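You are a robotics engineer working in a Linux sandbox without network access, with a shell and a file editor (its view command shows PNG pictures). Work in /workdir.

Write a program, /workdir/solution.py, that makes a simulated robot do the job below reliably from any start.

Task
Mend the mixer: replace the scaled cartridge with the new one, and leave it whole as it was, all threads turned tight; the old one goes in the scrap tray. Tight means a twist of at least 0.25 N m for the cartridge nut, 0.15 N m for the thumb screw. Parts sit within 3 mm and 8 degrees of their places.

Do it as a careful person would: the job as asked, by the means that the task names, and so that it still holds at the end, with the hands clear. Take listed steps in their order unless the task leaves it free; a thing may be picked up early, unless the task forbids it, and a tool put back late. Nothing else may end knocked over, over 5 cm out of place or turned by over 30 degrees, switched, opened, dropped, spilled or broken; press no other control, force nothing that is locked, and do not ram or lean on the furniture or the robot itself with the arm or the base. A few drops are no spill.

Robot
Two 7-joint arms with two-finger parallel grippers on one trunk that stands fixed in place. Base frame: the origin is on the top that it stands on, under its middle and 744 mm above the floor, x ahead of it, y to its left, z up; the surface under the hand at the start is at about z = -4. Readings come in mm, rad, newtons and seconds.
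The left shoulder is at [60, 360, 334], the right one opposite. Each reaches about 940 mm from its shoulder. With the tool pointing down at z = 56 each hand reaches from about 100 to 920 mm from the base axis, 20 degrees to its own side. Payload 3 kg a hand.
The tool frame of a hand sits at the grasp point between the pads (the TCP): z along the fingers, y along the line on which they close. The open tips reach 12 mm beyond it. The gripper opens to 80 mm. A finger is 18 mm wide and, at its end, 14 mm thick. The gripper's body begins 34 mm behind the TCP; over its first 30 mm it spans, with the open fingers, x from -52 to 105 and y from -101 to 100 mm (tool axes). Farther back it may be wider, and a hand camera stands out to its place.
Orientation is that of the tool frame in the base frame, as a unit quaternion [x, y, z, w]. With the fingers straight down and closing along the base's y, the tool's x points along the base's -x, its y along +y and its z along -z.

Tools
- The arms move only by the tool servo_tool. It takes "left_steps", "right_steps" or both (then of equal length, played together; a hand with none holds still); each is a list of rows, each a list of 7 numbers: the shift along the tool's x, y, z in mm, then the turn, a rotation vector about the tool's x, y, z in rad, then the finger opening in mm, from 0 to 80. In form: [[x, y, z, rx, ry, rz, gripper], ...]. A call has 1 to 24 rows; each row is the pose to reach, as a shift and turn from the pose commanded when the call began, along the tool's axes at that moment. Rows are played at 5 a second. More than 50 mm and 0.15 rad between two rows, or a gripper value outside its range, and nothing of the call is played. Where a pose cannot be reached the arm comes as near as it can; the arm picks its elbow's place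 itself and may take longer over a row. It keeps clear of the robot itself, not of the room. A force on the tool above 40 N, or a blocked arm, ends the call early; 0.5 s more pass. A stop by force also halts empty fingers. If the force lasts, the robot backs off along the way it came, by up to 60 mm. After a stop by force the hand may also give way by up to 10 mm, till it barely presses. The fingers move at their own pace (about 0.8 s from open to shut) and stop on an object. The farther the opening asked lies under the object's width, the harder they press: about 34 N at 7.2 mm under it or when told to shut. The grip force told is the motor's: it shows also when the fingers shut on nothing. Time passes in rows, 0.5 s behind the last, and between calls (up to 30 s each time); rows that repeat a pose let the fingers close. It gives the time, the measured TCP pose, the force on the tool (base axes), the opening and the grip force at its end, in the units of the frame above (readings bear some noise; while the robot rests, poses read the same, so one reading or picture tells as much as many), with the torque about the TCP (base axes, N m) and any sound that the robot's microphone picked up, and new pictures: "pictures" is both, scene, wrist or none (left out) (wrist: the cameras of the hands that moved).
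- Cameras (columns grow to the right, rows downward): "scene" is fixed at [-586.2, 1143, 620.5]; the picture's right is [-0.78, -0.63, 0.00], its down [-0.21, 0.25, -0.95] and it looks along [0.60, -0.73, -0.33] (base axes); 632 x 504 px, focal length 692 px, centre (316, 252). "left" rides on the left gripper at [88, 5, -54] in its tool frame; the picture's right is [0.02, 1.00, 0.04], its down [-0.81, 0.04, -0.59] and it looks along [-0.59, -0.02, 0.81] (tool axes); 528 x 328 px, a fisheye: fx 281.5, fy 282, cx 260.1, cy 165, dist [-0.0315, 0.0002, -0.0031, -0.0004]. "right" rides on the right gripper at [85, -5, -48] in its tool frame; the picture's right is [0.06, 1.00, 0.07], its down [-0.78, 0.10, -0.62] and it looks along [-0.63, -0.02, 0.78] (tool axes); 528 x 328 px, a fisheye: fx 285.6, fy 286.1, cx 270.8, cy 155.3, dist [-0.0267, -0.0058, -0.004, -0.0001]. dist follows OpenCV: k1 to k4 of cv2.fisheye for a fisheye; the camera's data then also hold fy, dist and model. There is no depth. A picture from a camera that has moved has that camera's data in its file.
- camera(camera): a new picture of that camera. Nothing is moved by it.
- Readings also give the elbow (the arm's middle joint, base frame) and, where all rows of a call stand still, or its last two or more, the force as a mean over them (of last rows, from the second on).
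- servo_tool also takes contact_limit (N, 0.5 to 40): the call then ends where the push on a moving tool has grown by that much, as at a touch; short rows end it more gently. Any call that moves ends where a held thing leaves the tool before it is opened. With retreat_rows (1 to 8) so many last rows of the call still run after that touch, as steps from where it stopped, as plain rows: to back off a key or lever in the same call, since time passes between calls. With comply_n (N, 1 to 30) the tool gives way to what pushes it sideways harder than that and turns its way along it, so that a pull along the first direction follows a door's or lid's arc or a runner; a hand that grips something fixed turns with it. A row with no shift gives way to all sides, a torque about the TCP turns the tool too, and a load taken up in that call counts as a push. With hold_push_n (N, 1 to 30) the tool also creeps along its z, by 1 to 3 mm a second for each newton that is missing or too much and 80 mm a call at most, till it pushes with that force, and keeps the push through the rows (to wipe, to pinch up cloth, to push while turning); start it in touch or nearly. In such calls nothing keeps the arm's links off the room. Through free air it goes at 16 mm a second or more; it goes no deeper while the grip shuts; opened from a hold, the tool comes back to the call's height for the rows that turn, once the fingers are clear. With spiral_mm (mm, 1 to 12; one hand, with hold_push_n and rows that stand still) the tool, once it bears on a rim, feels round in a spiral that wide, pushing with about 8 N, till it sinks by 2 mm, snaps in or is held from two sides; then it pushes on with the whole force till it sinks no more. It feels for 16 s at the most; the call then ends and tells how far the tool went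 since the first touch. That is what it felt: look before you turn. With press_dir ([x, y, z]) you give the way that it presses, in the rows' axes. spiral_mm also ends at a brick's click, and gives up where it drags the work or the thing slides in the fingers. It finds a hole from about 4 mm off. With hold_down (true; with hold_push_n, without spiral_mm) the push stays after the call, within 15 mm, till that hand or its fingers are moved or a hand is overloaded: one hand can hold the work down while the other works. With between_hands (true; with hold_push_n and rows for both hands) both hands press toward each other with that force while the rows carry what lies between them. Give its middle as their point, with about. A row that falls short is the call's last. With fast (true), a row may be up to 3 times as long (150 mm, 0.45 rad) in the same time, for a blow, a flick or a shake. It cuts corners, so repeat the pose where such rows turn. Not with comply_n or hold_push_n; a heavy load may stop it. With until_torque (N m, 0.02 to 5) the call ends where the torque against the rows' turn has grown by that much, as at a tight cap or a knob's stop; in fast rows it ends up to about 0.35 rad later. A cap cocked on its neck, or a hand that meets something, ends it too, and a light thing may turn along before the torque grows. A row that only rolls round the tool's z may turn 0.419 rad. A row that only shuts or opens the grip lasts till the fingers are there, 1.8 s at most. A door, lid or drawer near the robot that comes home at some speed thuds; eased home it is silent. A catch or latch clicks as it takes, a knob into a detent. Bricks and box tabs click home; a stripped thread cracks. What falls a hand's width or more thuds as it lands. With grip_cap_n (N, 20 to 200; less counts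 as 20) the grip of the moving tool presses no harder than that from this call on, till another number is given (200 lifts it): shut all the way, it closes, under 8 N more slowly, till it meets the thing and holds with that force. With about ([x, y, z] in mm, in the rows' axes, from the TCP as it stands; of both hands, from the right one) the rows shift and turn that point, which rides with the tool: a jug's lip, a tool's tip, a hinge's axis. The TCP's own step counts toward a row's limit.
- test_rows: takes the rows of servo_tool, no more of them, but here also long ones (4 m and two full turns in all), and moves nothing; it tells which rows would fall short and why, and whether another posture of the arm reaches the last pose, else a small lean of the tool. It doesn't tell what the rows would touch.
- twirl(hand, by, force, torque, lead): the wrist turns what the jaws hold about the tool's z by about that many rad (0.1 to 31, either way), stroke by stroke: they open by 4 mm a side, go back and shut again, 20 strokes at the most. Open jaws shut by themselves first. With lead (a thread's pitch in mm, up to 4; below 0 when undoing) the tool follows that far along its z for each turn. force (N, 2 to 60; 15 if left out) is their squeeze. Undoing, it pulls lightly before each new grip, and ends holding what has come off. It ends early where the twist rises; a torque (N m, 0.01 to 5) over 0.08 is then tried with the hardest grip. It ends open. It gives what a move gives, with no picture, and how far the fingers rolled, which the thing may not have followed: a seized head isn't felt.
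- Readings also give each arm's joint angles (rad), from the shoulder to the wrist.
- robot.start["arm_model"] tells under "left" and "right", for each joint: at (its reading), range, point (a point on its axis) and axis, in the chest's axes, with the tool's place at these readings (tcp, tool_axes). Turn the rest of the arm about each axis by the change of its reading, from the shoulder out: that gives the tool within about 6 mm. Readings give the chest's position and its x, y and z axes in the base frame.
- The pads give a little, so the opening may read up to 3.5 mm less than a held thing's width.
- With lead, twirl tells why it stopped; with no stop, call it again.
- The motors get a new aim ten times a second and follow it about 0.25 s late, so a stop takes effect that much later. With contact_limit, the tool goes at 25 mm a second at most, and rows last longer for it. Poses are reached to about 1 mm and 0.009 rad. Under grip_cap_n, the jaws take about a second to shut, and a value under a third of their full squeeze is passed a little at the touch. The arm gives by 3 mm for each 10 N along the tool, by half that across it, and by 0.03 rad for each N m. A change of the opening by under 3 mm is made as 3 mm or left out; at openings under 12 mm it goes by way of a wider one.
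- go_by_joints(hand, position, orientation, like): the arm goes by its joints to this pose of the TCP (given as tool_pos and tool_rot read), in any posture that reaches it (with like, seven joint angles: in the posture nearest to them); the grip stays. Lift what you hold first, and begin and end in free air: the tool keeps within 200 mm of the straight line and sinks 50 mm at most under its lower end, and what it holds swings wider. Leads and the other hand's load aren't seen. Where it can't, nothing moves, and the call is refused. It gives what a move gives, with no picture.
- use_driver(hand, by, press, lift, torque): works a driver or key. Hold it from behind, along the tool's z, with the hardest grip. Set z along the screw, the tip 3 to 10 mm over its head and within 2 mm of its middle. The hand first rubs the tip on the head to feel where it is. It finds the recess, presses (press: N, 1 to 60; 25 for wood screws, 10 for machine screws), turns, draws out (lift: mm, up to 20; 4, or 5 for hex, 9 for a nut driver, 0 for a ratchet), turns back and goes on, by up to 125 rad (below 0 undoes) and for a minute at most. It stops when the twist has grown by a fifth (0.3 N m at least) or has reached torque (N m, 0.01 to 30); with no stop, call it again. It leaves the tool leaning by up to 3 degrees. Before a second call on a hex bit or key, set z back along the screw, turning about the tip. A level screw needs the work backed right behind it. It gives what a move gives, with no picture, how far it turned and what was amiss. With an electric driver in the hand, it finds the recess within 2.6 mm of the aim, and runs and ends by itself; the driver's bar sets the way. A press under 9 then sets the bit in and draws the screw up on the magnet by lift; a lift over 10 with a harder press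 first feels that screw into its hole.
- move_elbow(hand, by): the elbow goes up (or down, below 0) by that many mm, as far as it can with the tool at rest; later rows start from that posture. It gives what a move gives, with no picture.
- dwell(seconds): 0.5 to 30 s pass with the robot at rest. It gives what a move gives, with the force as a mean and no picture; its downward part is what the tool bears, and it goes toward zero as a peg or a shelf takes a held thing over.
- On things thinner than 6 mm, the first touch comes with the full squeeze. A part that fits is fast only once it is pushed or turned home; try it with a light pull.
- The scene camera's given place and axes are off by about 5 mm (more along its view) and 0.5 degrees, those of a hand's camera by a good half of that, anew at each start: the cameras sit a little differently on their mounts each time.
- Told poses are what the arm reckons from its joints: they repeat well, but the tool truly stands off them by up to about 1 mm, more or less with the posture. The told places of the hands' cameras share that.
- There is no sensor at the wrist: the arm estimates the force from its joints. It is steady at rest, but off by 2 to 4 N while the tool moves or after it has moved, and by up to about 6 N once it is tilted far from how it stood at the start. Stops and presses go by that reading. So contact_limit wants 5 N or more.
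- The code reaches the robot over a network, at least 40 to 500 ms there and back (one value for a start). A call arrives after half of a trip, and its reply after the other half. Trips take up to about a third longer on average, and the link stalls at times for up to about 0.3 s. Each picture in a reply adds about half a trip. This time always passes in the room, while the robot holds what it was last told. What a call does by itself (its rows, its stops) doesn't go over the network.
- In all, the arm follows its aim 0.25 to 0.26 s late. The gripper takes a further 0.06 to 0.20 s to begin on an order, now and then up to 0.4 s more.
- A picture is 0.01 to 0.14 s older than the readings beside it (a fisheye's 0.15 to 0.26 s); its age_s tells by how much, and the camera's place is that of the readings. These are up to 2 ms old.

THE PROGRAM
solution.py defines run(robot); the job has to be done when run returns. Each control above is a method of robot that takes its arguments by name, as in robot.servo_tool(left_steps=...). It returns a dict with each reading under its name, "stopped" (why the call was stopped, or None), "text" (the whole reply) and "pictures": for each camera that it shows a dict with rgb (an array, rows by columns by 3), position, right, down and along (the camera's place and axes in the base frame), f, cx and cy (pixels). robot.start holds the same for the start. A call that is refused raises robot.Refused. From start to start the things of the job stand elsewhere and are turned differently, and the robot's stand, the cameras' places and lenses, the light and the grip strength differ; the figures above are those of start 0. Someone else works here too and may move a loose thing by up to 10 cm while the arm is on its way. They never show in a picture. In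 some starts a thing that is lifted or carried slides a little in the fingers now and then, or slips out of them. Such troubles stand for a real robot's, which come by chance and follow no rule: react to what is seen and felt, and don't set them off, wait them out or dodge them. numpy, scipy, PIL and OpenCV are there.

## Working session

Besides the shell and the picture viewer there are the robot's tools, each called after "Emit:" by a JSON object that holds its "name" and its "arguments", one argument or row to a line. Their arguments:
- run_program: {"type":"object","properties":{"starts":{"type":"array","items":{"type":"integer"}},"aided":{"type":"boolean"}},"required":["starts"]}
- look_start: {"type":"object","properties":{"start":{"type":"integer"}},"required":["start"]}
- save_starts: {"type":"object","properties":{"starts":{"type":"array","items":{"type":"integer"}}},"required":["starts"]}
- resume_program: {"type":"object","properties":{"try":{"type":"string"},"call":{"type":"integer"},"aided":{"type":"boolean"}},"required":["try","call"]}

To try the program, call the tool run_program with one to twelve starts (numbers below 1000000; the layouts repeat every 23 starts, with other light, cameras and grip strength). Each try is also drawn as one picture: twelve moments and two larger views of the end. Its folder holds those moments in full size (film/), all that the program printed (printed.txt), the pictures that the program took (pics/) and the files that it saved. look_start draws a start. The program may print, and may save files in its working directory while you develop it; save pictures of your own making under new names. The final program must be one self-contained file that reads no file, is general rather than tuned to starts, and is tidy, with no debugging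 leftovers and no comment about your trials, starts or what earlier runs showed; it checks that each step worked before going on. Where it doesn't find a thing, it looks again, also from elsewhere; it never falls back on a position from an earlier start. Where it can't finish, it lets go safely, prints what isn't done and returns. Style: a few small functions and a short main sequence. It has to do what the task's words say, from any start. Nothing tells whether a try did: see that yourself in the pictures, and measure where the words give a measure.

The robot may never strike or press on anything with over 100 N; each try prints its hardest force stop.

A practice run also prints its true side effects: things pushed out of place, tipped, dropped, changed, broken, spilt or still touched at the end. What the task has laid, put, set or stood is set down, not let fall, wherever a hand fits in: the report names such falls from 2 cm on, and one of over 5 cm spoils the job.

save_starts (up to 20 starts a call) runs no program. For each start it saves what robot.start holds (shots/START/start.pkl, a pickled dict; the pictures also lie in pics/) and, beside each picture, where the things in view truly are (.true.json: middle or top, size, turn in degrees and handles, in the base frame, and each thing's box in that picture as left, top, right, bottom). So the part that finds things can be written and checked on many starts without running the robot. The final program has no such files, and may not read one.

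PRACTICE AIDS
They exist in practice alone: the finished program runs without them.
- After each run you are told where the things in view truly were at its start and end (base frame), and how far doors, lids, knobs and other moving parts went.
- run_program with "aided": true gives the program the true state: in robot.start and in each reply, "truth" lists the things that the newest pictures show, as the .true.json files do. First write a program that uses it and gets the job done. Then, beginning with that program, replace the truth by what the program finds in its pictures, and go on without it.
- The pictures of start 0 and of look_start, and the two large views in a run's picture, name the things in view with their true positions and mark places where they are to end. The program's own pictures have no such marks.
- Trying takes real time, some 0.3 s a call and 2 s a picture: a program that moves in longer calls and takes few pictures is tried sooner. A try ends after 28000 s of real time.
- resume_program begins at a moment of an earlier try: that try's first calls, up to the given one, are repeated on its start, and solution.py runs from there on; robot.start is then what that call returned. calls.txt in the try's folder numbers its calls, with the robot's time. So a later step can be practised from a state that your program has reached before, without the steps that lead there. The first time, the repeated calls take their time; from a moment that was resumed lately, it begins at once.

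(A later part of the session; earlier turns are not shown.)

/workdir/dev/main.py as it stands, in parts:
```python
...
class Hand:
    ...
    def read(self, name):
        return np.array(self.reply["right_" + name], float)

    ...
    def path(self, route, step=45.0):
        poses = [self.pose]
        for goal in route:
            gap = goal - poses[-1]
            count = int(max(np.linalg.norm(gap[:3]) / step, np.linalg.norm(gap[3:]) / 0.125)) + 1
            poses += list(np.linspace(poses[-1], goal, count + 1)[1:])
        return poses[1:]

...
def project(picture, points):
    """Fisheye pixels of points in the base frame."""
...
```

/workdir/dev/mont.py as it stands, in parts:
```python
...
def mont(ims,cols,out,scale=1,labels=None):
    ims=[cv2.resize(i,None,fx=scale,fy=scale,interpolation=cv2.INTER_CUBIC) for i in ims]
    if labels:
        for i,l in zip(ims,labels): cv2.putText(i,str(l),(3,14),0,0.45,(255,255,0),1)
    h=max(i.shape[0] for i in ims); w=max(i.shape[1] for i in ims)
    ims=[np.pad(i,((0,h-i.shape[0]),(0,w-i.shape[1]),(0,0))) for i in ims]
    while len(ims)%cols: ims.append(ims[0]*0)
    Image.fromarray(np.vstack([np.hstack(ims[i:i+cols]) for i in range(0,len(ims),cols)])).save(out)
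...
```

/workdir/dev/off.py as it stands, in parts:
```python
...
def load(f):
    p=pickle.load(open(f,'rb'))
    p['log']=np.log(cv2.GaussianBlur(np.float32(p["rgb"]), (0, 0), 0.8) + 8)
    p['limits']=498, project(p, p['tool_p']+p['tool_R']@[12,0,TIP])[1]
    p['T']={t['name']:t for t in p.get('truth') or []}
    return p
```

```bash
cd /workdir && cat dev/wrap.py dev/inj.py dev/res.py dev/sum2.sh dev/x6.py dev/ed.py; ls runs | tail -20
```

```text
# ---------------- development wrapper ----------------
import pickle, traceback, base64, zlib
LOG = open('log.txt', 'w'); ST = dict(depth=0, clock=0, n=0, truth={}, tests=0, tag='', calls=0, k=0, texts=[])
RESUME = None; INJECT = None; VERBOSE = False; LAST = 99
def log(*a): _print('%5.0f' % ST['clock'], ' ' * ST['depth'], *a, file=LOG, flush=True)
_print = print
def print(*a): log('PRINT', *a)
def fmt(v):
    if isinstance(v, Part): return v.name
    if isinstance(v, dict): return '{}'
    if isinstance(v, (float, np.floating)): return '%.2f' % v
    if isinstance(v, np.ndarray) and v.ndim == 1 and len(v) < 8: return '[' + ' '.join('%.1f' % x if abs(x) > 7 else '%.2f' % x for x in v) + ']'
    if isinstance(v, (list, tuple, np.ndarray)): return '(' + ', '.join(fmt(x) for x in v) + ')' if len(v) < 6 and not (len(v) > 1 and isinstance(v[0], list)) else '<%d>' % len(v)
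    return str(v)[:60]
class Spy:
    def __init__(s, r): s.r, s.start, s.Refused = r, r.start, r.Refused
    def __getattr__(s, name):
        def call(**k):
            fake = INJECT(k) if INJECT and name == 'servo_tool' else None
            ST['calls'] += 1
            r = getattr(s.r, name)(**k)
            if fake:
                ST['calls'] += 1; r = dict(s.r.servo_tool(right_steps=[[0] * 7] * 2)); r['stopped'] = 'INJECTED: the held thing left the tool'
                ST['calls'] += 1; s.r.servo_tool(right_steps=[[0] * 7])
            ST['clock'] = r.get('clock', ST['clock'])
            if name == 'test_rows':
                ST['tests'] += 1; ST['last_test'] = r['text']
                if VERBOSE: log('test', len(k['right_steps']), fmt(ST['trial']), r['text'][:200].replace('right hand would fall short:', ''))
                return r
            extra = [l[:150] for l in r['text'].split('\n') if not l.startswith(('left', 'right', 'chest', 'clock', 'head ', 'stops so', 'hardest', 'stopped', 'picture')) and l.strip()]
            if r['stopped'] and 'asked' not in r['stopped']: log('STOP', r['stopped'][:120])
            if extra and name != 'camera': log('NOTE', extra)
            if 'right_elbow' in r and (r['right_elbow'][1] < ST.get('ey', -440) - 5 or (abs(r['right_joint angles'][2]) > ST.get('q3', 1.2) + 0.1)):
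                ST['ey'] = min(r['right_elbow'][1], ST.get('ey', -440)); ST['q3'] = max(ST.get('q3', 1.2), abs(r['right_joint angles'][2])); log('ELBOW', r['right_elbow'], r['right_joint angles'])
            if 'right_wrist_torque' in r: ST['tz'] = (ST.get('tz', (0, 0))[1], r['right_wrist_torque'][2])
            if name == 'camera' and 'hand' in ST:
                pic = dict(r['pictures']['right']); pic['truth'] = r.get('truth'); ST['n'] += 1
                ST['truth'] = {t['name']: t for t in pic['truth'] or []}; ST.setdefault('all', {}).update(ST['truth'])
                pic.update(tool_p=ST['hand'].pos, tool_R=ST['hand'].axes, mount_error=ST['job'].bench.mount_error.copy())
                pickle.dump(pic, open('p%03d_%s.pkl' % (ST['n'], ST['tag']), 'wb'))
            return r
        return call
def true(part, key='truth'):
    return next((t for n, t in ST.get(key, {}).items() if part.name in n), None)
def tell(job, part, what):
    if not ST['aided']: return
    tag, ST['tag'] = ST['tag'], what; job.hand.robot.camera(camera='right'); t = true(part); h = job.hand; ST['tag'] = tag
    if t: log('TRUE', what, part.name, t['centre'], 'yaw', t['yaw'], 'tilt', t['tilt'], t['foot_top_z'], 'rel', fmt(h.axes.T @ (t['centre'] - h.pos)), fmt(h.pose), 'p%d' % ST['n'])
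def dump(job, name):
    d = {k: v for k, v in job.bench.__dict__.items() if k != 'hand'}
    d['places'] = {p.name: v for p, v in d['places'].items()}
    if 'pictures' in d: d['pictures'] = [{k: v for k, v in p.items() if k != 'log'} for p in d['pictures']]; d.pop('floor')
    j = {k: ({p.name for p in v} if isinstance(v, set) else v) for k, v in job.__dict__.items() if k not in ('hand', 'bench')}
    pickle.dump(dict(bench=d, job=j, travel=job.hand.travel, calls=ST['calls'], k=ST['k'], n=ST['n']), open(name, 'wb'))
def restore(job, s):
    b = job.bench; b.__dict__.update(s['bench']); job.hand.travel = s['travel']
    P = {p.name: p for p in (SCREW, HANDLE, SHROUD, RING, NUT, OLD, NEW)}
    job.__dict__.update({k: ({P[n] for n in v} if isinstance(v, set) else v) for k, v in s['job'].items()})
    b.places = {P[n]: v for n, v in b.places.items()}
    for p in b.pictures: p['log'] = np.log(cv2.GaussianBlur(np.float32(p["rgb"]), (0, 0), 0.8) + 8)
    b.floor = Map(b.pictures[0], HUB, -4.0, 500, 4)
def spy(owner, name, after=None, quiet=False, before=None):
    f = owner.get(name) if isinstance(owner, dict) else getattr(owner, name, None)
    if f is None: return
    def g(*a, **k):
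        args = ', '.join(fmt(x) for x in a if not isinstance(x, (Hand, Bench, Job)))
        if before: before(*a)
        if not quiet: log(name, args)
        ST['depth'] += 1; n = ST['tests']
        try: out = f(*a, **k)
        except Trouble as e:
            if not getattr(e, 'told', 0): log('TROUBLE in', name, str(e)[:80], fmt(ST['hand'].pose), 'open', ST['hand'].read('opening'), 'call', ST['calls'], ST.get('last_test', '')[28:130] if 'no way' in str(e) else ''); e.told = 1
            raise
        finally: ST['depth'] -= 1
        if out is not None and (name != 'approach' or ST['tests'] - n > 1): log(name if quiet else ' ', '->', fmt(out), 'tests %d' % (ST['tests'] - n) if name == 'approach' else 'p%d' % ST['n'] if 'match' in name else '')
        if after: after(out, *a)
        return out
    g.__name__ = name
    if isinstance(owner, dict): owner[name] = g
    else: setattr(owner, name, g)
def after_find(out, bench, part, *a):
    t = true(SCREW if part is HANDLE else part)
    if t: log('  TRUE', t['centre'], 'yaw', (true(part) or t)['yaw'], 'tilt', t['tilt'], 'err', fmt(out[0] - t['centre'][:2]) if out else None)
def before_search(bench, part, *a): ST['all'] = {}; ST['tag'] = 'search'; dump(ST['job'], 'search%03d_%s.st' % (ST['n'], part.name.replace(' ', '-')))
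def after_search(out, bench, part, *a):
    ST['tag'] = 'again'; log('  FELL found', fmt(bench.places[part]))
    for p in [part] + [SCREW] * (part is HANDLE):
        t = true(p, 'all')
        log('  TRUE FELL', p.name, *([t['centre'], 'yaw', t['yaw'], 'tilt', t['tilt'], t['foot_top_z']] if t else ['unseen']))
def after_measure(out, job, *a):
    b = job.bench; log('MEASURED', fmt(b.axis), 'table %.1f scale %.3f lever %.1f' % (b.table, b.scale, np.degrees(b.lever) - 270), 'mount', fmt(b.mount_error), 'tray', fmt(b.tray))
def after_release(out, job, *a):
    if ST.get('step') == 'tighten': log('twist %.2f yaw %.2f z %.1f grip %.0f' % (ST['tz'][0] - ST['tz'][1], job.hand.pose[3], job.hand.pos[2], ST.get('ff', 0)))
def after_shut(out, job, *a): ST['ff'] = job.hand.read('finger_force')
_attempt = Job.attempt
def attempt(job, step, part):
    ST['k'] += 1
    if RESUME and ST['k'] < RESUME['k'] or ST['k'] > LAST: return True
    if RESUME and ST['k'] == RESUME['k']: restore(job, RESUME)
    ST.update(step=step.__name__, part=part, tag=part.name.split()[0 if 'cartridge' == part.name.split()[-1] else -1])
    dump(job, 'step%02d.st' % ST['k']); log('STEP', ST['k'], step.__name__, part.name, 'call', ST['calls'])
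    ok = _attempt(job, step, part); tell(job, part, 'done')
    return ok
Job.attempt = attempt
spy(Job, 'measure', after_measure, quiet=True); spy(Job, 'fetch', quiet=True); spy(Job, 'feel', quiet=True); spy(Job, 'touch', quiet=True)
for n in ('recover', 'stand_up', 'tip_over', 'relocate'): spy(Job, n)
for n in ('unscrew', 'take_off', 'scrap', 'refit', 'tighten', 'straddle'): spy(Job, n, quiet=True)
spy(Job, 'grip', lambda out, job, *a: tell(job, ST['part'], 'held'), quiet=True)
spy(Job, 'set_down', lambda out, job, part, *a: ST['step'] != 'take_off' and tell(job, part, 'set'), quiet=True)
spy(Job, 'release', after_release, quiet=True); spy(Job, 'shut_on', after_shut, quiet=True)
spy(Bench, 'find', after_find); spy(Bench, 'find_tray', quiet=True); spy(Bench, 'search', after_search, before=before_search); spy(Hand, 'lower', quiet=True); spy(Hand, 'approach', quiet=True)
spy(Bench, 'find_lying', quiet=True)
for n in ('bar_angle',): spy(globals(), n, quiet=True)
_init, _run, _reach, _park = Job.__init__, run, Hand.reachable, park_left_arm
def init(self, robot): _init(self, robot); ST['hand'], ST['job'] = self.hand, self
def reach(self, poses): ST['trial'] = poses[-1]; return _reach(self, poses)
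Job.__init__, Hand.reachable = init, reach
def park_left_arm(robot):
    if not RESUME: _park(robot)
def run(robot):
    ST['aided'] = 'truth' in robot.start or bool(RESUME)
    if RESUME: ST['calls'] = RESUME['calls']
    try: _run(Spy(robot)); log('END')
    except Exception as e: log('CRASH', traceback.format_exc())
    _print('\n' * 1500)

import time
_rng = np.random.default_rng(int(time.time() * 1e6) % 2 ** 31)
P_DROP = {"default": 0.08, "scaled cartridge": 0.5, "new cartridge": 0.4}
def INJECT(k):
    job = ST.get('job')
    if not job or not job.hand.load or not job.hand.held or 'right_steps' not in k: ST['armed'] = True; return
    rows = k['right_steps']
    if ST.get('armed') and len(k) == 1 and len(rows) > 8:
        ST['armed'] = False
        name = ST['part'].name
        if (ST['k'] in ST.setdefault('dropped', set())) or _rng.random() > P_DROP.get(name, P_DROP['default']): return
        ST['dropped'].add(ST['k'])
        n = int(_rng.integers(min(12, len(rows) - 3) if "cartridge" == name.split()[-1] else 3, len(rows) - 1))
        k['right_steps'] = rows[:n] + [r[:6] + [job.hand.held + 14] for r in rows[n:n + 3]]
        log('INJECT', name, 'row', n, 'of', len(rows), 'at', fmt(job.hand.aim + job.hand.aim_axes @ rows[n][:3]))
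        return True
# usage: res.py RUN STEP [extra files...] -> solution.py ; prints call
import sys,pickle,base64,zlib
raw=open(f'/workdir/runs/{sys.argv[1]}/step{int(sys.argv[2]):02d}.st','rb').read()
s=open('/workdir/dev/main.py').read()+open('/workdir/dev/wrap.py').read()
s+='\nRESUME = pickle.loads(zlib.decompress(base64.b64decode(%r)))\n'%base64.b64encode(zlib.compress(raw))
for f in sys.argv[3:]: s+= open(f).read() if f.endswith('.py') else '\n'+f+'\n'
open('/workdir/solution.py','w').write(s)
print('call',pickle.loads(raw)['calls'])
for d in /workdir/runs/$1_*; do echo "== $(basename $d) last: $(grep STEP $d/log.txt | tail -1 | cut -c8-44) | $(tail -1 $d/log.txt | cut -c1-30)"; grep -hE "TROUBLE|CRASH|Error|TRUE FELL|Not done|INJECT |recover " $d/log.txt | grep -v "PRINT [a-z]" | sed 's/  */ /g; s/TROUBLE in //; s/the held thing left the tool/SLIP/; s/ call [0-9]*//; s/TRUE FELL/ =/' | cut -c1-${W:-110} | awk '{k=$0; sub(/^ *[0-9]+/,"",k); if(k ~ /^ recover/){ if(p) printf " <%s>", substr(k,10); p=0; next} if(!(k in s)){s[k]=1; printf "%s%s", (n++?"\n":""), $0; p=1} else p=0} END{if(n) print ""}' | head -${N:-12}; done

def tipx(job, _):
    hand, b = job.hand, job.bench
    for part in (NUT, SHROUD):
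        ST['part'] = part
        L, R = part.top - part.foot, part.width / 2
        for k in range(4):
            ST['tag'] = 'tip%d%s' % (k, part.name[-3:])
            b.look((*b.places[part], b.table + 230)); t = true(part); log('STATE', k, part.name, t['centre'], t['tilt'], 'p%d' % ST['n'])
            b.places[part] = place = np.array(t['centre'][:2])
            b.look((*place, b.table + 160))
            if k == 1 and part is SHROUD:
                try: b.search(part)
                except Trouble: pass
                b.places[part] = place
            if k % 2 == 0:
                for depth in (3, 6, 15):
                    job.straddle([[*place, b.level(L - depth) + TIP, 2.0, 0]], part.width) if depth == 3 else hand.move(np.array([*place, b.level(L - depth) + TIP, 2.0, 0]), step=4)
                    log('WIDTH', depth, hand.jaws(0, 28) / b.scale); job.release(12)
            hold = replace(part, tips=part.foot + R - 11)
            job.grip(part, b.ranked([[*place, b.level(21), y, 0.92] for y in (YAWS if k == 0 else [yaw])], part.width), hold); yaw = hand.pose[3]; log("YAW", yaw)
            job.set_down(part, place, [hand.pose[3]], -0.42 if part is NUT else -0.46)
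tipx.__name__ = 'scrap'
Job.scrap = tipx
def tell(*a): pass
def boom(*a): raise KeyError
Job.recover = boom
import re
class Ed:
    def __init__(s,f='/workdir/dev/main.py'): s.f=f; s.s=open(f).read()
    def rep(s,a,b):
        assert s.s.count(a)==1,(s.s.count(a),a); s.s=s.s.replace(a,b)
    def fn(s,name,new):
        m=list(re.finditer(r'^( *)def %s\(.*?\n(?=\n+(?:\1\S|\S)|\Z)'%name,s.s,re.S|re.M))
        assert len(m)==1,(name,len(m)); m=m[0]
        new=new.strip('\n')
        s.s=s.s[:m.start()]+(new+'\n' if new else '')+s.s[m.end()+(0 if new else 1):]
    def save(s):
        import ast; ast.parse(s.s); open(s.f,'w').write(s.s); print(len(s.s.split('\n')),'lines')
048_start206
048_start209
048_start215
048_start219
049_start122
049_start143
049_start201
049_start204
049_start206
049_start209
049_start215
049_start219
050_start219
051_start128
052_start207
052_start211
052_start223
052_start228
053_start223
054_start223
```

```bash
cd /workdir && cp dev/main.py dev/main_v6.py && cat dev/main.py dev/wrap.py > solution.py && echo "def tell(*a): pass" >> solution.py && python -c "import ast;ast.parse(open('solution.py').read())" && echo ok
```

```text
ok
```

Emit:
{"name": "run_program", "arguments": {
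  "starts": [231,232,233,235,236,237,238,239,240,242,250,252],
  "aided": true
}}

```text
start 231: the program ran to its end; ended at 899 s after 547 calls; force stops 0; side effects: none; picture: runs/055_start231/film.png
truly, at the start (base frame, mm): new cartridge middle [163.0, 251.0, 35.0], turned 145.0 degrees; mixer handle middle [133.0, 119.0, 131.0], turned -97.0 degrees; tap shroud middle [164.0, 116.0, 110.0], turned -97.0 degrees; thumb screw middle [164.0, 116.0, 141.0], turned -140.0 degrees; scrap top [177.0, -104.0, -2.0], turned -95.0 degrees; leaflet middle [494.0, 370.0, 118.0], turned -109.0 degrees; screw rest middle [204.0, 420.0, 4.0], turned -144.0 degrees
truly, at the end (base frame, mm): new cartridge middle [164.0, 116.0, 96.0], turned -96.0 degrees; mixer handle middle [132.0, 119.0, 132.0], turned -96.0 degrees; tap shroud middle [164.0, 116.0, 111.0], turned -93.0 degrees; thumb screw middle [164.0, 116.0, 141.0], turned 20.0 degrees; scaled cartridge middle [177.0, -103.0, 39.0], turned -17.0 degrees; scrap top [177.0, -104.0, -2.0], turned -95.0 degrees; scrap tray middle [177.0, -104.0, 9.0], turned -95.0 degrees

start 232: the program ran to its end; ended at 940 s after 541 calls; force stops 0; side effects: none; picture: runs/055_start232/film.png
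truly, at the start (base frame, mm): new cartridge middle [187.0, 243.0, 43.0], turned 87.0 degrees; mixer handle middle [141.0, 93.0, 150.0], turned -101.0 degrees; tap shroud middle [175.0, 87.0, 126.0], turned -101.0 degrees; thumb screw middle [175.0, 87.0, 160.0], turned 125.0 degrees; scrap top [166.0, -135.0, 2.0], turned -117.0 degrees; leaflet middle [423.0, 371.0, 121.0], turned -102.0 degrees; screw rest middle [181.0, 384.0, 8.0], turned -69.0 degrees
truly, at the end (base frame, mm): new cartridge middle [175.0, 87.0, 110.0], turned -100.0 degrees; mixer handle middle [140.0, 93.0, 150.0], turned -101.0 degrees; tap shroud middle [175.0, 87.0, 127.0], turned -100.0 degrees; thumb screw middle [175.0, 87.0, 160.0], turned 64.0 degrees; scaled cartridge middle [165.0, -139.0, 47.0], turned -21.0 degrees; scrap top [166.0, -135.0, 2.0], turned -117.0 degrees; scrap tray middle [166.0, -135.0, 13.0], turned -117.0 degrees

start 233: the program ran to its end; ended at 738 s after 457 calls; force stops 0; side effects: none; picture: runs/055_start233/film.png
truly, at the start (base frame, mm): new cartridge middle [217.0, 41.0, 41.0], turned -27.0 degrees; mixer handle middle [118.0, 141.0, 148.0], turned -104.0 degrees; tap shroud middle [153.0, 133.0, 124.0], turned -104.0 degrees; thumb screw middle [153.0, 133.0, 160.0], turned -32.0 degrees; leaflet middle [424.0, 367.0, 119.0], turned -112.0 degrees
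truly, at the end (base frame, mm): new cartridge middle [153.0, 133.0, 108.0], turned -104.0 degrees; mixer handle middle [118.0, 142.0, 149.0], turned -104.0 degrees; tap shroud middle [153.0, 133.0, 125.0], turned -104.0 degrees; thumb screw middle [153.0, 133.0, 159.0], turned -100.0 degrees; scaled cartridge middle [131.0, -76.0, 45.0], turned -35.0 degrees; scrap tray middle [133.0, -75.0, 10.0], turned -102.0 degrees

start 235: the program ran to its end; ended at 867 s after 472 calls; force stops 0; side effects: none; picture: runs/055_start235/film.png
truly, at the start (base frame, mm): new cartridge middle [361.0, 203.0, 42.0], turned 14.0 degrees; mixer handle middle [107.0, 164.0, 149.0], turned -91.0 degrees; tap shroud middle [142.0, 164.0, 124.0], turned -91.0 degrees; thumb screw middle [142.0, 164.0, 159.0], turned 67.0 degrees; scrap top [136.0, -66.0, 1.0], turned -86.0 degrees; leaflet middle [387.0, 529.0, 128.0], turned -93.0 degrees
truly, at the end (base frame, mm): new cartridge middle [142.0, 164.0, 109.0], turned -91.0 degrees; mixer handle middle [107.0, 164.0, 149.0], turned -91.0 degrees; tap shroud middle [142.0, 164.0, 126.0], turned -97.0 degrees; thumb screw middle [142.0, 164.0, 159.0], turned 0.0 degrees; scaled cartridge middle [136.0, -70.0, 46.0], turned -22.0 degrees; scrap top [136.0, -66.0, 1.0], turned -86.0 degrees; scrap tray middle [136.0, -66.0, 12.0], turned -86.0 degrees

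start 236: the program ran to its end; ended at 914 s after 1013 calls; force stops 0; side effects: none; picture: runs/055_start236/film.png
truly, at the start (base frame, mm): new cartridge middle [238.0, 345.0, 40.0], turned -42.0 degrees; mixer handle middle [167.0, 172.0, 149.0], turned -99.0 degrees; tap shroud middle [202.0, 166.0, 124.0], turned -99.0 degrees; thumb screw middle [202.0, 166.0, 159.0], turned 2.0 degrees; scrap top [195.0, -67.0, -2.0], turned -90.0 degrees; leaflet middle [442.0, 346.0, 118.0], turned -99.0 degrees
truly, at the end (base frame, mm): new cartridge middle [202.0, 167.0, 108.0], turned 81.0 degrees; mixer handle middle [167.0, 172.0, 149.0], turned -99.0 degrees; tap shroud middle [202.0, 166.0, 125.0], turned -99.0 degrees; thumb screw middle [202.0, 166.0, 159.0], turned 67.0 degrees; scaled cartridge middle [195.0, -70.0, 44.0], turned -19.0 degrees; scrap top [195.0, -67.0, -2.0], turned -90.0 degrees; scrap tray middle [195.0, -67.0, 8.0], turned -90.0 degrees

start 237: the program ran to its end; ended at 1208 s after 1065 calls; force stops 0; side effects: none; picture: runs/055_start237/film.png
truly, at the start (base frame, mm): new cartridge middle [26.0, 201.0, 40.0], turned 26.0 degrees; mixer handle middle [132.0, 98.0, 150.0], turned -104.0 degrees; tap shroud middle [167.0, 90.0, 125.0], turned -104.0 degrees; thumb screw middle [167.0, 90.0, 160.0], turned 38.0 degrees; scrap top [145.0, -144.0, -2.0], turned -104.0 degrees; leaflet middle [483.0, 373.0, 135.0], turned -91.0 degrees; screw rest middle [293.0, 388.0, 5.0], turned 69.0 degrees
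truly, at the end (base frame, mm): mixer handle middle [132.0, 99.0, 150.0], turned -104.0 degrees; tap shroud middle [167.0, 89.0, 126.0], turned -102.0 degrees; thumb screw middle [167.0, 90.0, 160.0], turned -120.0 degrees; scaled cartridge middle [146.0, -145.0, 44.0], turned -35.0 degrees; scrap tray middle [145.0, -144.0, 10.0], turned -104.0 degrees

start 238: the program ran to its end; ended at 801 s after 518 calls; force stops 0; side effects: none; picture: runs/055_start238/film.png
truly, at the start (base frame, mm): new cartridge middle [219.0, 264.0, 40.0], turned -146.0 degrees; mixer handle middle [137.0, 132.0, 137.0], turned -102.0 degrees; tap shroud middle [168.0, 125.0, 115.0], turned -102.0 degrees; thumb screw middle [168.0, 125.0, 147.0], turned -147.0 degrees; scrap top [157.0, -104.0, 3.0], turned -89.0 degrees; leaflet middle [489.0, 303.0, 125.0], turned -106.0 degrees; screw rest middle [205.0, 411.0, 23.0], turned -103.0 degrees
truly, at the end (base frame, mm): new cartridge middle [168.0, 125.0, 101.0], turned -102.0 degrees; mixer handle middle [137.0, 132.0, 138.0], turned -102.0 degrees; tap shroud middle [168.0, 125.0, 116.0], turned -102.0 degrees; thumb screw middle [168.0, 125.0, 146.0], turned -82.0 degrees; scaled cartridge middle [156.0, -103.0, 44.0], turned -22.0 degrees; scrap top [157.0, -104.0, 3.0], turned -89.0 degrees; scrap tray middle [157.0, -104.0, 13.0], turned -89.0 degrees

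start 239: the program ran to its end; ended at 915 s after 550 calls; force stops 0; side effects: none; picture: runs/055_start239/film.png
truly, at the start (base frame, mm): new cartridge middle [149.0, 230.0, 36.0], turned -137.0 degrees; mixer handle middle [141.0, 92.0, 131.0], turned -90.0 degrees; tap shroud middle [173.0, 92.0, 110.0], turned -90.0 degrees; thumb screw middle [173.0, 92.0, 142.0], turned 39.0 degrees; scrap top [203.0, -118.0, -1.0], turned -103.0 degrees; leaflet middle [420.0, 367.0, 117.0], turned -109.0 degrees; screw rest middle [207.0, 318.0, 19.0], turned 164.0 degrees
truly, at the end (base frame, mm): mixer handle middle [141.0, 92.0, 133.0], turned -90.0 degrees; tap shroud middle [173.0, 92.0, 112.0], turned -90.0 degrees; thumb screw middle [173.0, 92.0, 141.0], turned -59.0 degrees; scaled cartridge middle [206.0, -118.0, 39.0], turned 1.0 degrees; scrap tray middle [203.0, -118.0, 10.0], turned -103.0 degrees

start 240: the program ran to its end; ended at 827 s after 491 calls; force stops 0; side effects: none; picture: runs/055_start240/film.png
truly, at the start (base frame, mm): new cartridge middle [172.0, 165.0, 41.0], turned 127.0 degrees; mixer handle middle [156.0, -1.0, 146.0], turned -91.0 degrees; tap shroud middle [191.0, -2.0, 123.0], turned -91.0 degrees; thumb screw middle [191.0, -2.0, 158.0], turned -139.0 degrees; scrap top [227.0, -224.0, 0.0], turned -105.0 degrees; leaflet middle [532.0, 179.0, 121.0], turned -87.0 degrees
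truly, at the end (base frame, mm): mixer handle middle [155.0, -1.0, 148.0], turned -91.0 degrees; tap shroud middle [190.0, -2.0, 124.0], turned -90.0 degrees; thumb screw middle [191.0, -2.0, 157.0], turned 19.0 degrees; scaled cartridge middle [228.0, -227.0, 44.0], turned -34.0 degrees; scrap top [227.0, -224.0, 0.0], turned -105.0 degrees; scrap tray middle [227.0, -224.0, 10.0], turned -105.0 degrees

start 242: the program ran to its end; ended at 1002 s after 529 calls; force stops 0; side effects: none; picture: runs/055_start242/film.png
truly, at the start (base frame, mm): new cartridge middle [315.0, 112.0, 41.0], turned -82.0 degrees; mixer handle middle [168.0, 124.0, 152.0], turned -104.0 degrees; tap shroud middle [203.0, 116.0, 126.0], turned -104.0 degrees; thumb screw middle [203.0, 116.0, 161.0], turned -104.0 degrees; scrap top [168.0, -102.0, -1.0], turned -105.0 degrees; leaflet middle [531.0, 282.0, 132.0], turned -100.0 degrees; screw rest middle [326.0, 451.0, 22.0], turned -122.0 degrees
truly, at the end (base frame, mm): new cartridge middle [203.0, 116.0, 110.0], turned 77.0 degrees; mixer handle middle [167.0, 124.0, 152.0], turned -103.0 degrees; tap shroud middle [203.0, 116.0, 127.0], turned -104.0 degrees; thumb screw middle [203.0, 116.0, 161.0], turned 91.0 degrees; scaled cartridge middle [168.0, -104.0, 45.0], turned -24.0 degrees; scrap top [168.0, -102.0, -1.0], turned -105.0 degrees; scrap tray middle [168.0, -102.0, 10.0], turned -105.0 degrees

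start 250: the program ran to its end; ended at 931 s after 609 calls; force stops 0; side effects: none; picture: runs/055_start250/film.png
truly, at the start (base frame, mm): new cartridge middle [244.0, 287.0, 40.0], turned -7.0 degrees; mixer handle middle [113.0, 187.0, 139.0], turned -86.0 degrees; tap shroud middle [146.0, 190.0, 117.0], turned -86.0 degrees; thumb screw middle [146.0, 190.0, 149.0], turned -167.0 degrees; scrap top [190.0, -47.0, 2.0], turned -95.0 degrees; leaflet middle [334.0, 594.0, 123.0], turned -88.0 degrees
truly, at the end (base frame, mm): new cartridge middle [146.0, 190.0, 102.0], turned -86.0 degrees; mixer handle middle [113.0, 188.0, 140.0], turned -86.0 degrees; tap shroud middle [146.0, 190.0, 118.0], turned -77.0 degrees; thumb screw middle [146.0, 190.0, 149.0], turned 113.0 degrees; scaled cartridge middle [192.0, -43.0, 44.0], turned -28.0 degrees; scrap top [190.0, -46.0, 2.0], turned -95.0 degrees; scrap tray middle [190.0, -46.0, 13.0], turned -95.0 degrees

start 252: the program ran to its end; ended at 740 s after 467 calls; force stops 0; side effects: none; picture: runs/055_start252/film.png
truly, at the start (base frame, mm): new cartridge middle [269.0, 258.0, 42.0], turned 175.0 degrees; mixer handle middle [143.0, 209.0, 146.0], turned -98.0 degrees; tap shroud middle [177.0, 204.0, 122.0], turned -98.0 degrees; thumb screw middle [177.0, 204.0, 155.0], turned -98.0 degrees; scrap top [165.0, -36.0, 3.0], turned -100.0 degrees; leaflet middle [430.0, 586.0, 122.0], turned -85.0 degrees
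truly, at the end (base frame, mm): new cartridge middle [177.0, 205.0, 107.0], turned 82.0 degrees; mixer handle middle [143.0, 209.0, 146.0], turned -98.0 degrees; tap shroud middle [177.0, 205.0, 123.0], turned -98.0 degrees; thumb screw middle [177.0, 204.0, 155.0], turned 1.0 degrees; scaled cartridge middle [166.0, -32.0, 46.0], turned -98.0 degrees; scrap top [165.0, -36.0, 3.0], turned -100.0 degrees; scrap tray middle [165.0, -36.0, 13.0], turned -100.0 degrees
```

```bash
cd /workdir && W=140 N=14 bash dev/sum2.sh 055; for d in runs/055_*; do echo $d $(grep -h twist $d/log.txt | awk '$3>0.12{printf "%s ",$3}'); done
```

```text
== 055_start231 last: STEP 16 scrap scaled cartridge call 5 |   898  END
 432 approach a pose is out of reach [365.8 -17.2 92.6 1.04 -0.60] open 20.4  <new cartridge>
== 055_start232 last: STEP 16 scrap scaled cartridge call 5 |   939  END
== 055_start233 last: STEP 16 scrap scaled cartridge call 4 |   738  END
== 055_start235 last: STEP 16 scrap scaled cartridge call 4 |   866  END
== 055_start236 last: STEP 16 scrap scaled cartridge call 1 |   914  END
 642 shut_on the fingers did not find the part [452.2 -23.9 8.2 2.00 0.00] open 0.0  <limiter ring>
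 673  = limiter ring [471.0, 46.0, -1.0] yaw -102.0 tilt 0 [-6.0, 4.0]
== 055_start237 last: STEP 16 scrap scaled cartridge call 1 |  1207  END
 497 approach a pose is out of reach [46.0 142.3 217.1 1.20 -0.35] open 40.7  <new cartridge>
== 055_start238 last: STEP 16 scrap scaled cartridge call 5 |   801  END
== 055_start239 last: STEP 16 scrap scaled cartridge call 5 |   915  END
== 055_start240 last: STEP 16 scrap scaled cartridge call 4 |   827  END
== 055_start242 last: STEP 16 scrap scaled cartridge call 5 |  1001  END
== 055_start250 last: STEP 16 scrap scaled cartridge call 6 |   931  END
 238 approach SLIP [343.9 23.5 35.9 2.40 -0.00] open 13.5  <limiter ring>
 270  = limiter ring [309.0, 54.0, 2.0] yaw -56.0 tilt 0 [-2.0, 6.0]
== 055_start252 last: STEP 16 scrap scaled cartridge call 4 |   740  END
runs/055_start231 0.61 0.38 0.31 0.28
runs/055_start232 0.43 0.41 0.24 0.22
runs/055_start233 0.23 0.28 0.43 0.29 0.13 0.35 0.32
runs/055_start235 0.47 0.45 0.22 0.24
runs/055_start236 0.28 0.39 0.26 0.50 0.44 0.24
runs/055_start237 0.13 0.70 0.50 0.16 0.29 0.25
runs/055_start238 0.42 0.25 0.33 0.36 0.21
runs/055_start239 0.32 0.50 0.15 0.35 0.31
runs/055_start240 0.15 0.34 0.49 0.27 0.30
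runs/055_start242 0.63 0.41 0.46 0.49
runs/055_start250 0.47 0.32 0.33 0.16 0.15 0.18
runs/055_start252 0.59 0.48 0.27 0.39
```

```bash
cd /workdir && for s in 231 237; do echo == $s; awk '/STEP 9 /,/STEP 10 /' runs/055_start$s/log.txt | cut -c1-200 | head -60; done
```

```text
== 231
  383  STEP 9 refit new cartridge call 218
  383    find new cartridge, [160.5 257.0], 76.10
  391      -> ([162.1 251.2], {}) 
  391      TRUE [163.0, 251.0, 35.0] yaw 145.0 tilt 0 err [-0.88 0.25]
  391    bar_angle -> 2.54 
  421      approach -> [162.1 251.2 54.5 2.20 -0.60] tests 48
  432      TROUBLE in approach a pose is out of reach [365.8 -17.2 92.6 1.04 -0.60] open 20.4 call 296 
  432  PRINT refit new cartridge: a pose is out of reach
  432  recover new cartridge
  441     ELBOW [360.9, -449.8, 423.8] [-0.545, 1.206, 1.271, 2.026, -0.904, 1.569, -2.368]
  443    approach -> [428.0 -100.0 54.5 4.40 -0.60] tests 9
  446    lower -> 0.34 
  450    find new cartridge, [428.0 -100.0], 76.10
  461      -> ([428.1 -99.1], {}) 
  461      TRUE [428.0, -99.0, 35.0] yaw -89.0 tilt 0 err [0.12 -0.12]
  461    bar_angle -> 1.59 
  488   lower -> 0.55 
  502    lower -> 0.42 
  503   feel -> 0.42 
  503  STEP 10 refit cartridge nut call 336
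== 237
  409  STEP 9 refit new cartridge call 217
  409    find new cartridge, [43.5 192.5], 86.58
  426      -> ([26.2 200.9], {}) 
  426      TRUE [26.0, 201.0, 40.0] yaw 26.0 tilt 0 err [0.25 -0.12]
  426    bar_angle -> 0.45 
  497       TROUBLE in approach a pose is out of reach [46.0 142.3 217.1 1.20 -0.35] open 40.7 call 372 
  497  PRINT refit new cartridge: a pose is out of reach
  497  recover new cartridge
  499    find new cartridge, [26.2 200.9], 86.58
  513     approach -> [64.6 164.1 141.9 -0.80 0.50] tests 6
  515      -> ([26.4 201.5], {}) 
  515      TRUE [26.0, 201.0, 40.0] yaw 26.0 tilt 0 err [0.38 0.50]
  515    bar_angle -> 0.47 
  699      approach -> [26.4 201.5 60.6 1.80 0.00] tests 405
  713     lower -> -0.61 
  717    find new cartridge, [336.0 -196.0], 86.58
  722      -> ([336.0 -196.4], {}) 
  722      TRUE [336.0, -196.0, 40.0] yaw 38.0 tilt 0 err [0.00 -0.38]
  722    bar_angle -> 0.65 
  750   lower -> 1.19 
  763    lower -> 0.91 
  764   feel -> 0.91 
  764  STEP 10 refit cartridge nut call 839
```

View /workdir/runs/055_start237/film.png

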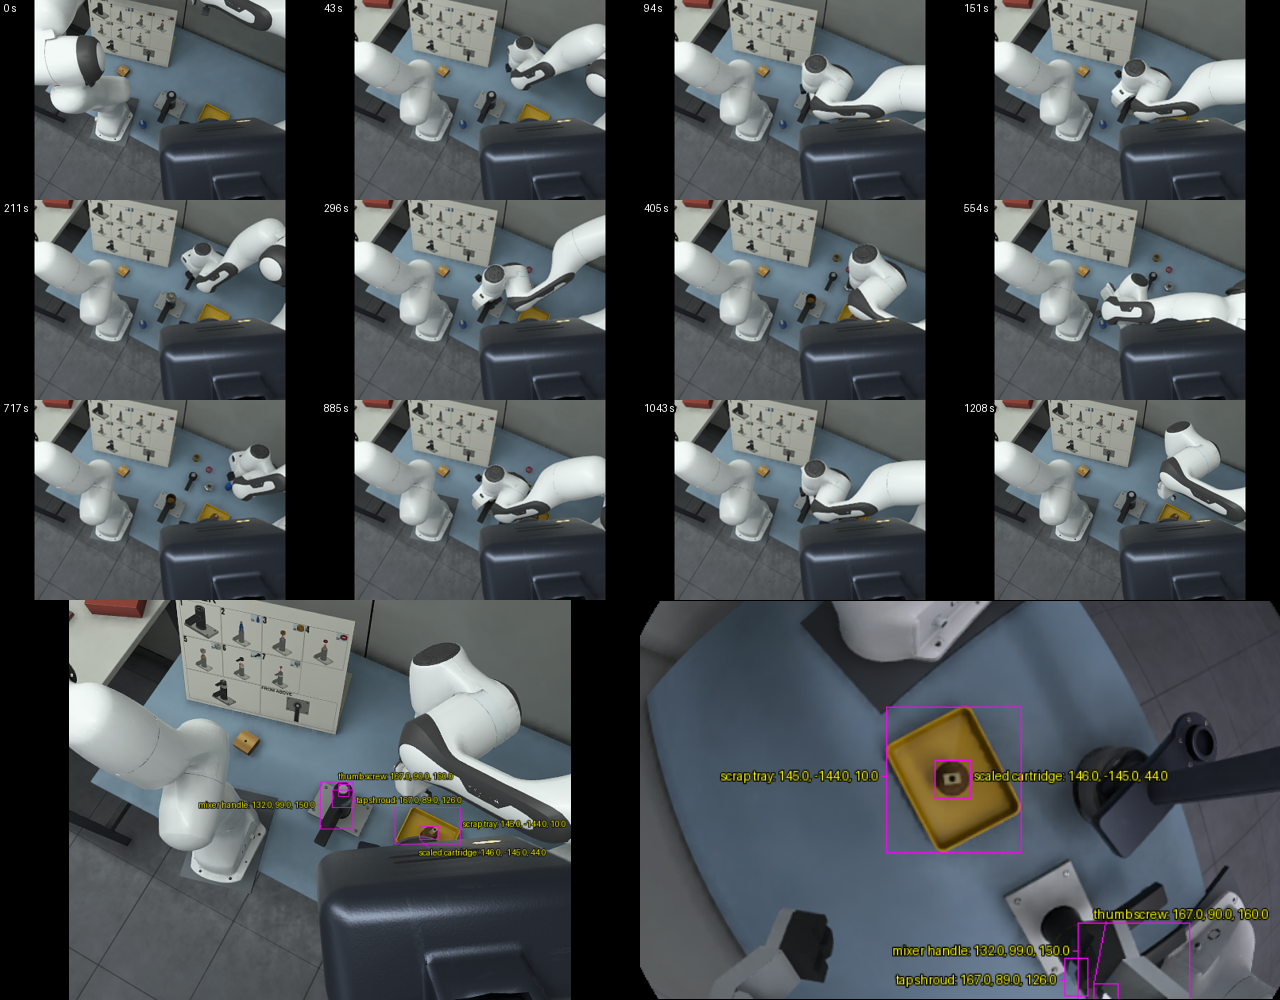

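```bash
cd /workdir && cat dev/mont.py; ls runs/055_start236/ | head -80; ls runs | head -70 | tr '\n' ' '; ls dev
```

```text
import sys,pickle,numpy as np,cv2,glob
from PIL import Image
def load(f):
    if f.endswith('.pkl'): return pickle.load(open(f,'rb'))['rgb']
    return np.array(Image.open(f).convert('RGB'))
def mont(ims,cols,out,scale=1,labels=None):
    ims=[cv2.resize(i,None,fx=scale,fy=scale,interpolation=cv2.INTER_CUBIC) for i in ims]
    if labels:
        for i,l in zip(ims,labels): cv2.putText(i,str(l),(3,14),0,0.45,(255,255,0),1)
    h=max(i.shape[0] for i in ims); w=max(i.shape[1] for i in ims)
    ims=[np.pad(i,((0,h-i.shape[0]),(0,w-i.shape[1]),(0,0))) for i in ims]
    while len(ims)%cols: ims.append(ims[0]*0)
    Image.fromarray(np.vstack([np.hstack(ims[i:i+cols]) for i in range(0,len(ims),cols)])).save(out)
if __name__=='__main__':
    cols=int(sys.argv[1]); sc=float(sys.argv[2]); fs=sys.argv[3:]
    crop=None
    if fs[0].startswith('c='): crop=list(map(int,fs[0][2:].split(','))); fs=fs[1:]
    ims=[load(f) for f in fs]
    if crop: ims=[np.ascontiguousarray(i[crop[1]:crop[3],crop[0]:crop[2]]) for i in ims]
    ims=[(255*(i/255.)**0.75).astype(np.uint8) for i in ims]
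    mont(ims,cols,'/workdir/dev/m.png',sc,[f.split('/')[-1] for f in fs])
calls.txt
film
film.png
log.txt
p001_screw.pkl
p002_screw.pkl
p003_screw.pkl
p004_screw.pkl
p005_screw.pkl
p006_screw.pkl
p007_scaled.pkl
p008_scaled.pkl
p009_new.pkl
p010_new.pkl
p011_new.pkl
p012_nut.pkl
p013_ring.pkl
p014_ring.pkl
p015_ring.pkl
p016_ring.pkl
p017_search.pkl
p018_search.pkl
p019_search.pkl
p020_search.pkl
p021_again.pkl
p022_again.pkl
p023_shroud.pkl
p024_handle.pkl
p025_scaled.pkl
pics
printed.txt
search016_limiter-ring.st
solution.py
step01.st
step02.st
step03.st
step04.st
step05.st
step06.st
step07.st
step08.st
step09.st
step10.st
step11.st
step12.st
step13.st
step14.st
step15.st
step16.st
002_start1 004_start10 005_start10 006_start10 007_start10 008_start10 009_start10 010_start10 011_start23 011_start27 012_start23 012_start27 013_start24 013_start26 013_start27 013_start28 013_start29 013_start30 013_start34 013_start35 013_start39 013_start41 013_start44 013_start45 014_start20 014_start27 015_start10 015_start28 016_start51 016_start61 016_start64 016_start65 016_start68 016_start74 016_start91 016_start97 017_start74 018_start115 018_start116 018_start119 018_start121 018_start122 018_start124 018_start125 018_start126 018_start128 018_start130 018_start131 018_start136 019_start139 019_start143 020_start143 021_start115 021_start119 021_start122 021_start125 021_start139 021_start143 021_start28 021_start74 022_start139 023_start139 024_start115 024_start119 024_start121 024_start122 024_start124 024_start125 024_start128 024_start131 arm.py
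dbg.py
e1.py
e2.py
e3.py
e4.py
e5.py
e6.py
e7.py
e8.py
e9.py
ed.py
feas.py
inj.py
lay.py
lib0.py
m.png
m1.png
main.py
main_v1.py
main_v2.py
main_v3.py
main_v4.py
main_v5.py
main_v6.py
mont.py
off.py
ov.py
ov0.png
ov1.png
ov2.png
ov3.png
res.py
rt.py
s128.py
scan.pkl
scan.py
see.py
sum.sh
sum2.sh
t1.py
t2.py
t3.py
tl.py
ts.py
vis0.py
wrap.py
x1.py
x2.py
x2a.py
x2b.py
x2c.py
x2d.py
x3.py
x4.py
x5.py
x6.py
```

```bash
cd /workdir && cat dev/scan.py dev/off.py dev/feas.py; cat > /tmp/a.py <<'E'
import sys,glob,pickle,numpy as np,cv2
sys.path.insert(0,'/workdir/dev')
from mont import mont
ims=[];lab=[]
for tag,name in (('ring','limiter ring'),('shroud','tap shroud'),('new','new cartridge'),('nut','cartridge nut')):
    for d in sorted(glob.glob('/workdir/runs/055_*'))[:5]:
        f=sorted(glob.glob(d+'/p*_%s.pkl'%tag))[-1]
        p=pickle.load(open(f,'rb'))
        t=[t for t in p['truth'] if t['name']==name]
        if not t: ims.append(np.zeros((120,120,3),np.uint8));lab.append('');continue
        t=t[0]; b=[v for k,v in t.items() if 'box' in k][0]
        if isinstance(b,dict): b=b['right']
        cx,cy=(b[0]+b[2])/2,(b[1]+b[3])/2
        im=cv2.getRectSubPix(p['rgb'],(120,120),(cx,cy)); ims.append((255*(im/255.)**0.7).astype(np.uint8)); lab.append(t['yaw'])
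mont(ims,5,'/workdir/dev/m.png',2,lab)
E
python /tmp/a.py
```

```text
# index all pictures in which some part is tilted
from off import *
from multiprocessing import Pool
def one(f):
    try:
        p=pickle.load(open(f,'rb'))
        if 'tool_p' not in p or not p.get('truth'): return []
    except Exception: return []
    out=[]
    for t in p['truth']:
        if t.get('tilt',0)>25 and 'leaflet' not in t['name'] and 'centre' in t and t['centre'][2]<45:
            uv=project(p,np.array(t['centre'],float)); out.append((t['name'],f,t['centre'],t['tilt'],t['yaw'],t['foot_top_z'],uv,np.linalg.norm(p['position']-np.array(t['centre']))))
    return out
if __name__=='__main__':
    with Pool(6) as P: R=sum(P.map(one,sorted(glob.glob('/workdir/runs/*/p*.pkl')),50),[])
    pickle.dump(R,open('/workdir/dev/scan.pkl','wb'))
    B={}
    for r in R:
        if 'cartridge'==r[0].split()[-1] or not(40<r[6][0]<490 and 20<r[6][1]<260): continue
        k=(r[0],r[1].split('/')[3],round(r[3]/10))
        if k not in B or r[7]<B[k][7]: B[k]=r
    ims=[];lab=[]
    for k,r in sorted(B.items()):
        print(k,r[1].split('/')[-1],r[2:6],round(r[7]))
        rgb=pickle.load(open(r[1],'rb'))['rgb']; h=int(285*(70 if 'handle' in k[0] else 45)/r[7])
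        ims.append((255*(cv2.resize(cv2.getRectSubPix(rgb,(2*h,2*h),tuple(map(float,r[6]))),(220,220),interpolation=cv2.INTER_CUBIC)/255)**.7).astype(np.uint8)); lab.append('%s %d'%(k[1],r[3]))
    mont(ims,8,'/workdir/dev/m.png',1,lab)
    print(pickle.load(open(r[1],'rb'))['truth'][0])
import sys,pickle,glob,time; sys.path.insert(0,'/workdir/dev')
from main import *
from mont import mont
np.set_printoptions(precision=2,suppress=True,linewidth=200)
def load(f):
    p=pickle.load(open(f,'rb'))
    p['log']=np.log(cv2.GaussianBlur(np.float32(p["rgb"]), (0, 0), 0.8) + 8)
    p['limits']=498, project(p, p['tool_p']+p['tool_R']@[12,0,TIP])[1]
    p['T']={t['name']:t for t in p.get('truth') or []}
    return p
import sys,pickle; sys.path.insert(0,'/workdir/dev')
import main
from main import *
def bench(f):
    s=pickle.load(open(f,'rb')); b=Bench.__new__(Bench); b.__dict__.update(s['bench'])
    P = {p.name: p for p in (SCREW, HANDLE, SHROUD, RING, NUT, OLD, NEW)}
    b.places = {P[n]: v for n, v in b.places.items()}
    for p in b.pictures: p['log'] = np.log(cv2.GaussianBlur(np.float32(p["rgb"]), (0, 0), 0.8) + 8)
    b.floor = Map(b.pictures[0], HUB, -4.0, 500, 4); b.hand=h=Hand.__new__(Hand); h.load=None; h.headroom=b.headroom; h.travel=b.level(168)+42
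    return b
def table(b,place,z,width):
    for lean in sorted(LEANS):
        ok=[tuple(p) for p in b.ranked([[*place,z,y,lean] for y in YAWS],width)]
        print('%5.2f'%lean,''.join('#' if (*place,z,y,lean) in ok else '.' for y in YAWS))
if __name__=='__main__':
    b=bench('/workdir/runs/045_start131/step09.st'); b.places[NEW]=p=np.array([95,154.2])
    for tips in (114,118):
        print(tips); table(b,p,b.level(tips-63.5)+TIP,22.5)Traceback (most recent call last):
  File "/tmp/a.py", line 11, in <module>
    t=t[0]; b=[v for k,v in t.items() if 'box' in k][0]
              ~~~~~~~~~~~~~~~~~~~~~~~~~~~~~~~~~~~~~~^^^
IndexError: list index out of range
```

View /workdir/dev/m.png

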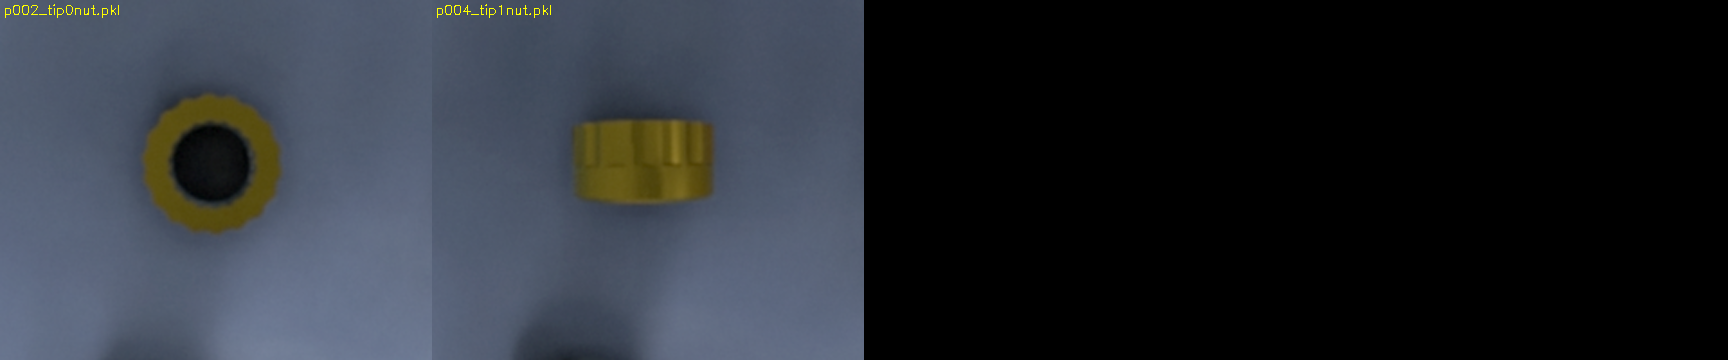

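```bash
cd /workdir && cat > /tmp/a.py <<'E'
import sys; sys.path.insert(0,'/workdir/dev')
from off import *
ims=[];lab=[]
for tag,name in (('ring','limiter ring'),('shroud','tap shroud'),('new','new cartridge'),('nut','cartridge nut')):
    for d in sorted(glob.glob('/workdir/runs/055_*'))[:6]:
        f=sorted(glob.glob(d+'/p*_%s.pkl'%tag))[-1]
        p=load(f); t=p['T'][name]; uv=project(p,np.array(t['centre'],float))
        im=cv2.getRectSubPix(p['rgb'],(120,120),tuple(map(float,uv))); ims.append((255*(im/255.)**0.7).astype(np.uint8)); lab.append(t['yaw'])
mont(ims,6,'/workdir/dev/m.png',2,lab)
E
python /tmp/a.py
```

```text
(no output)
```

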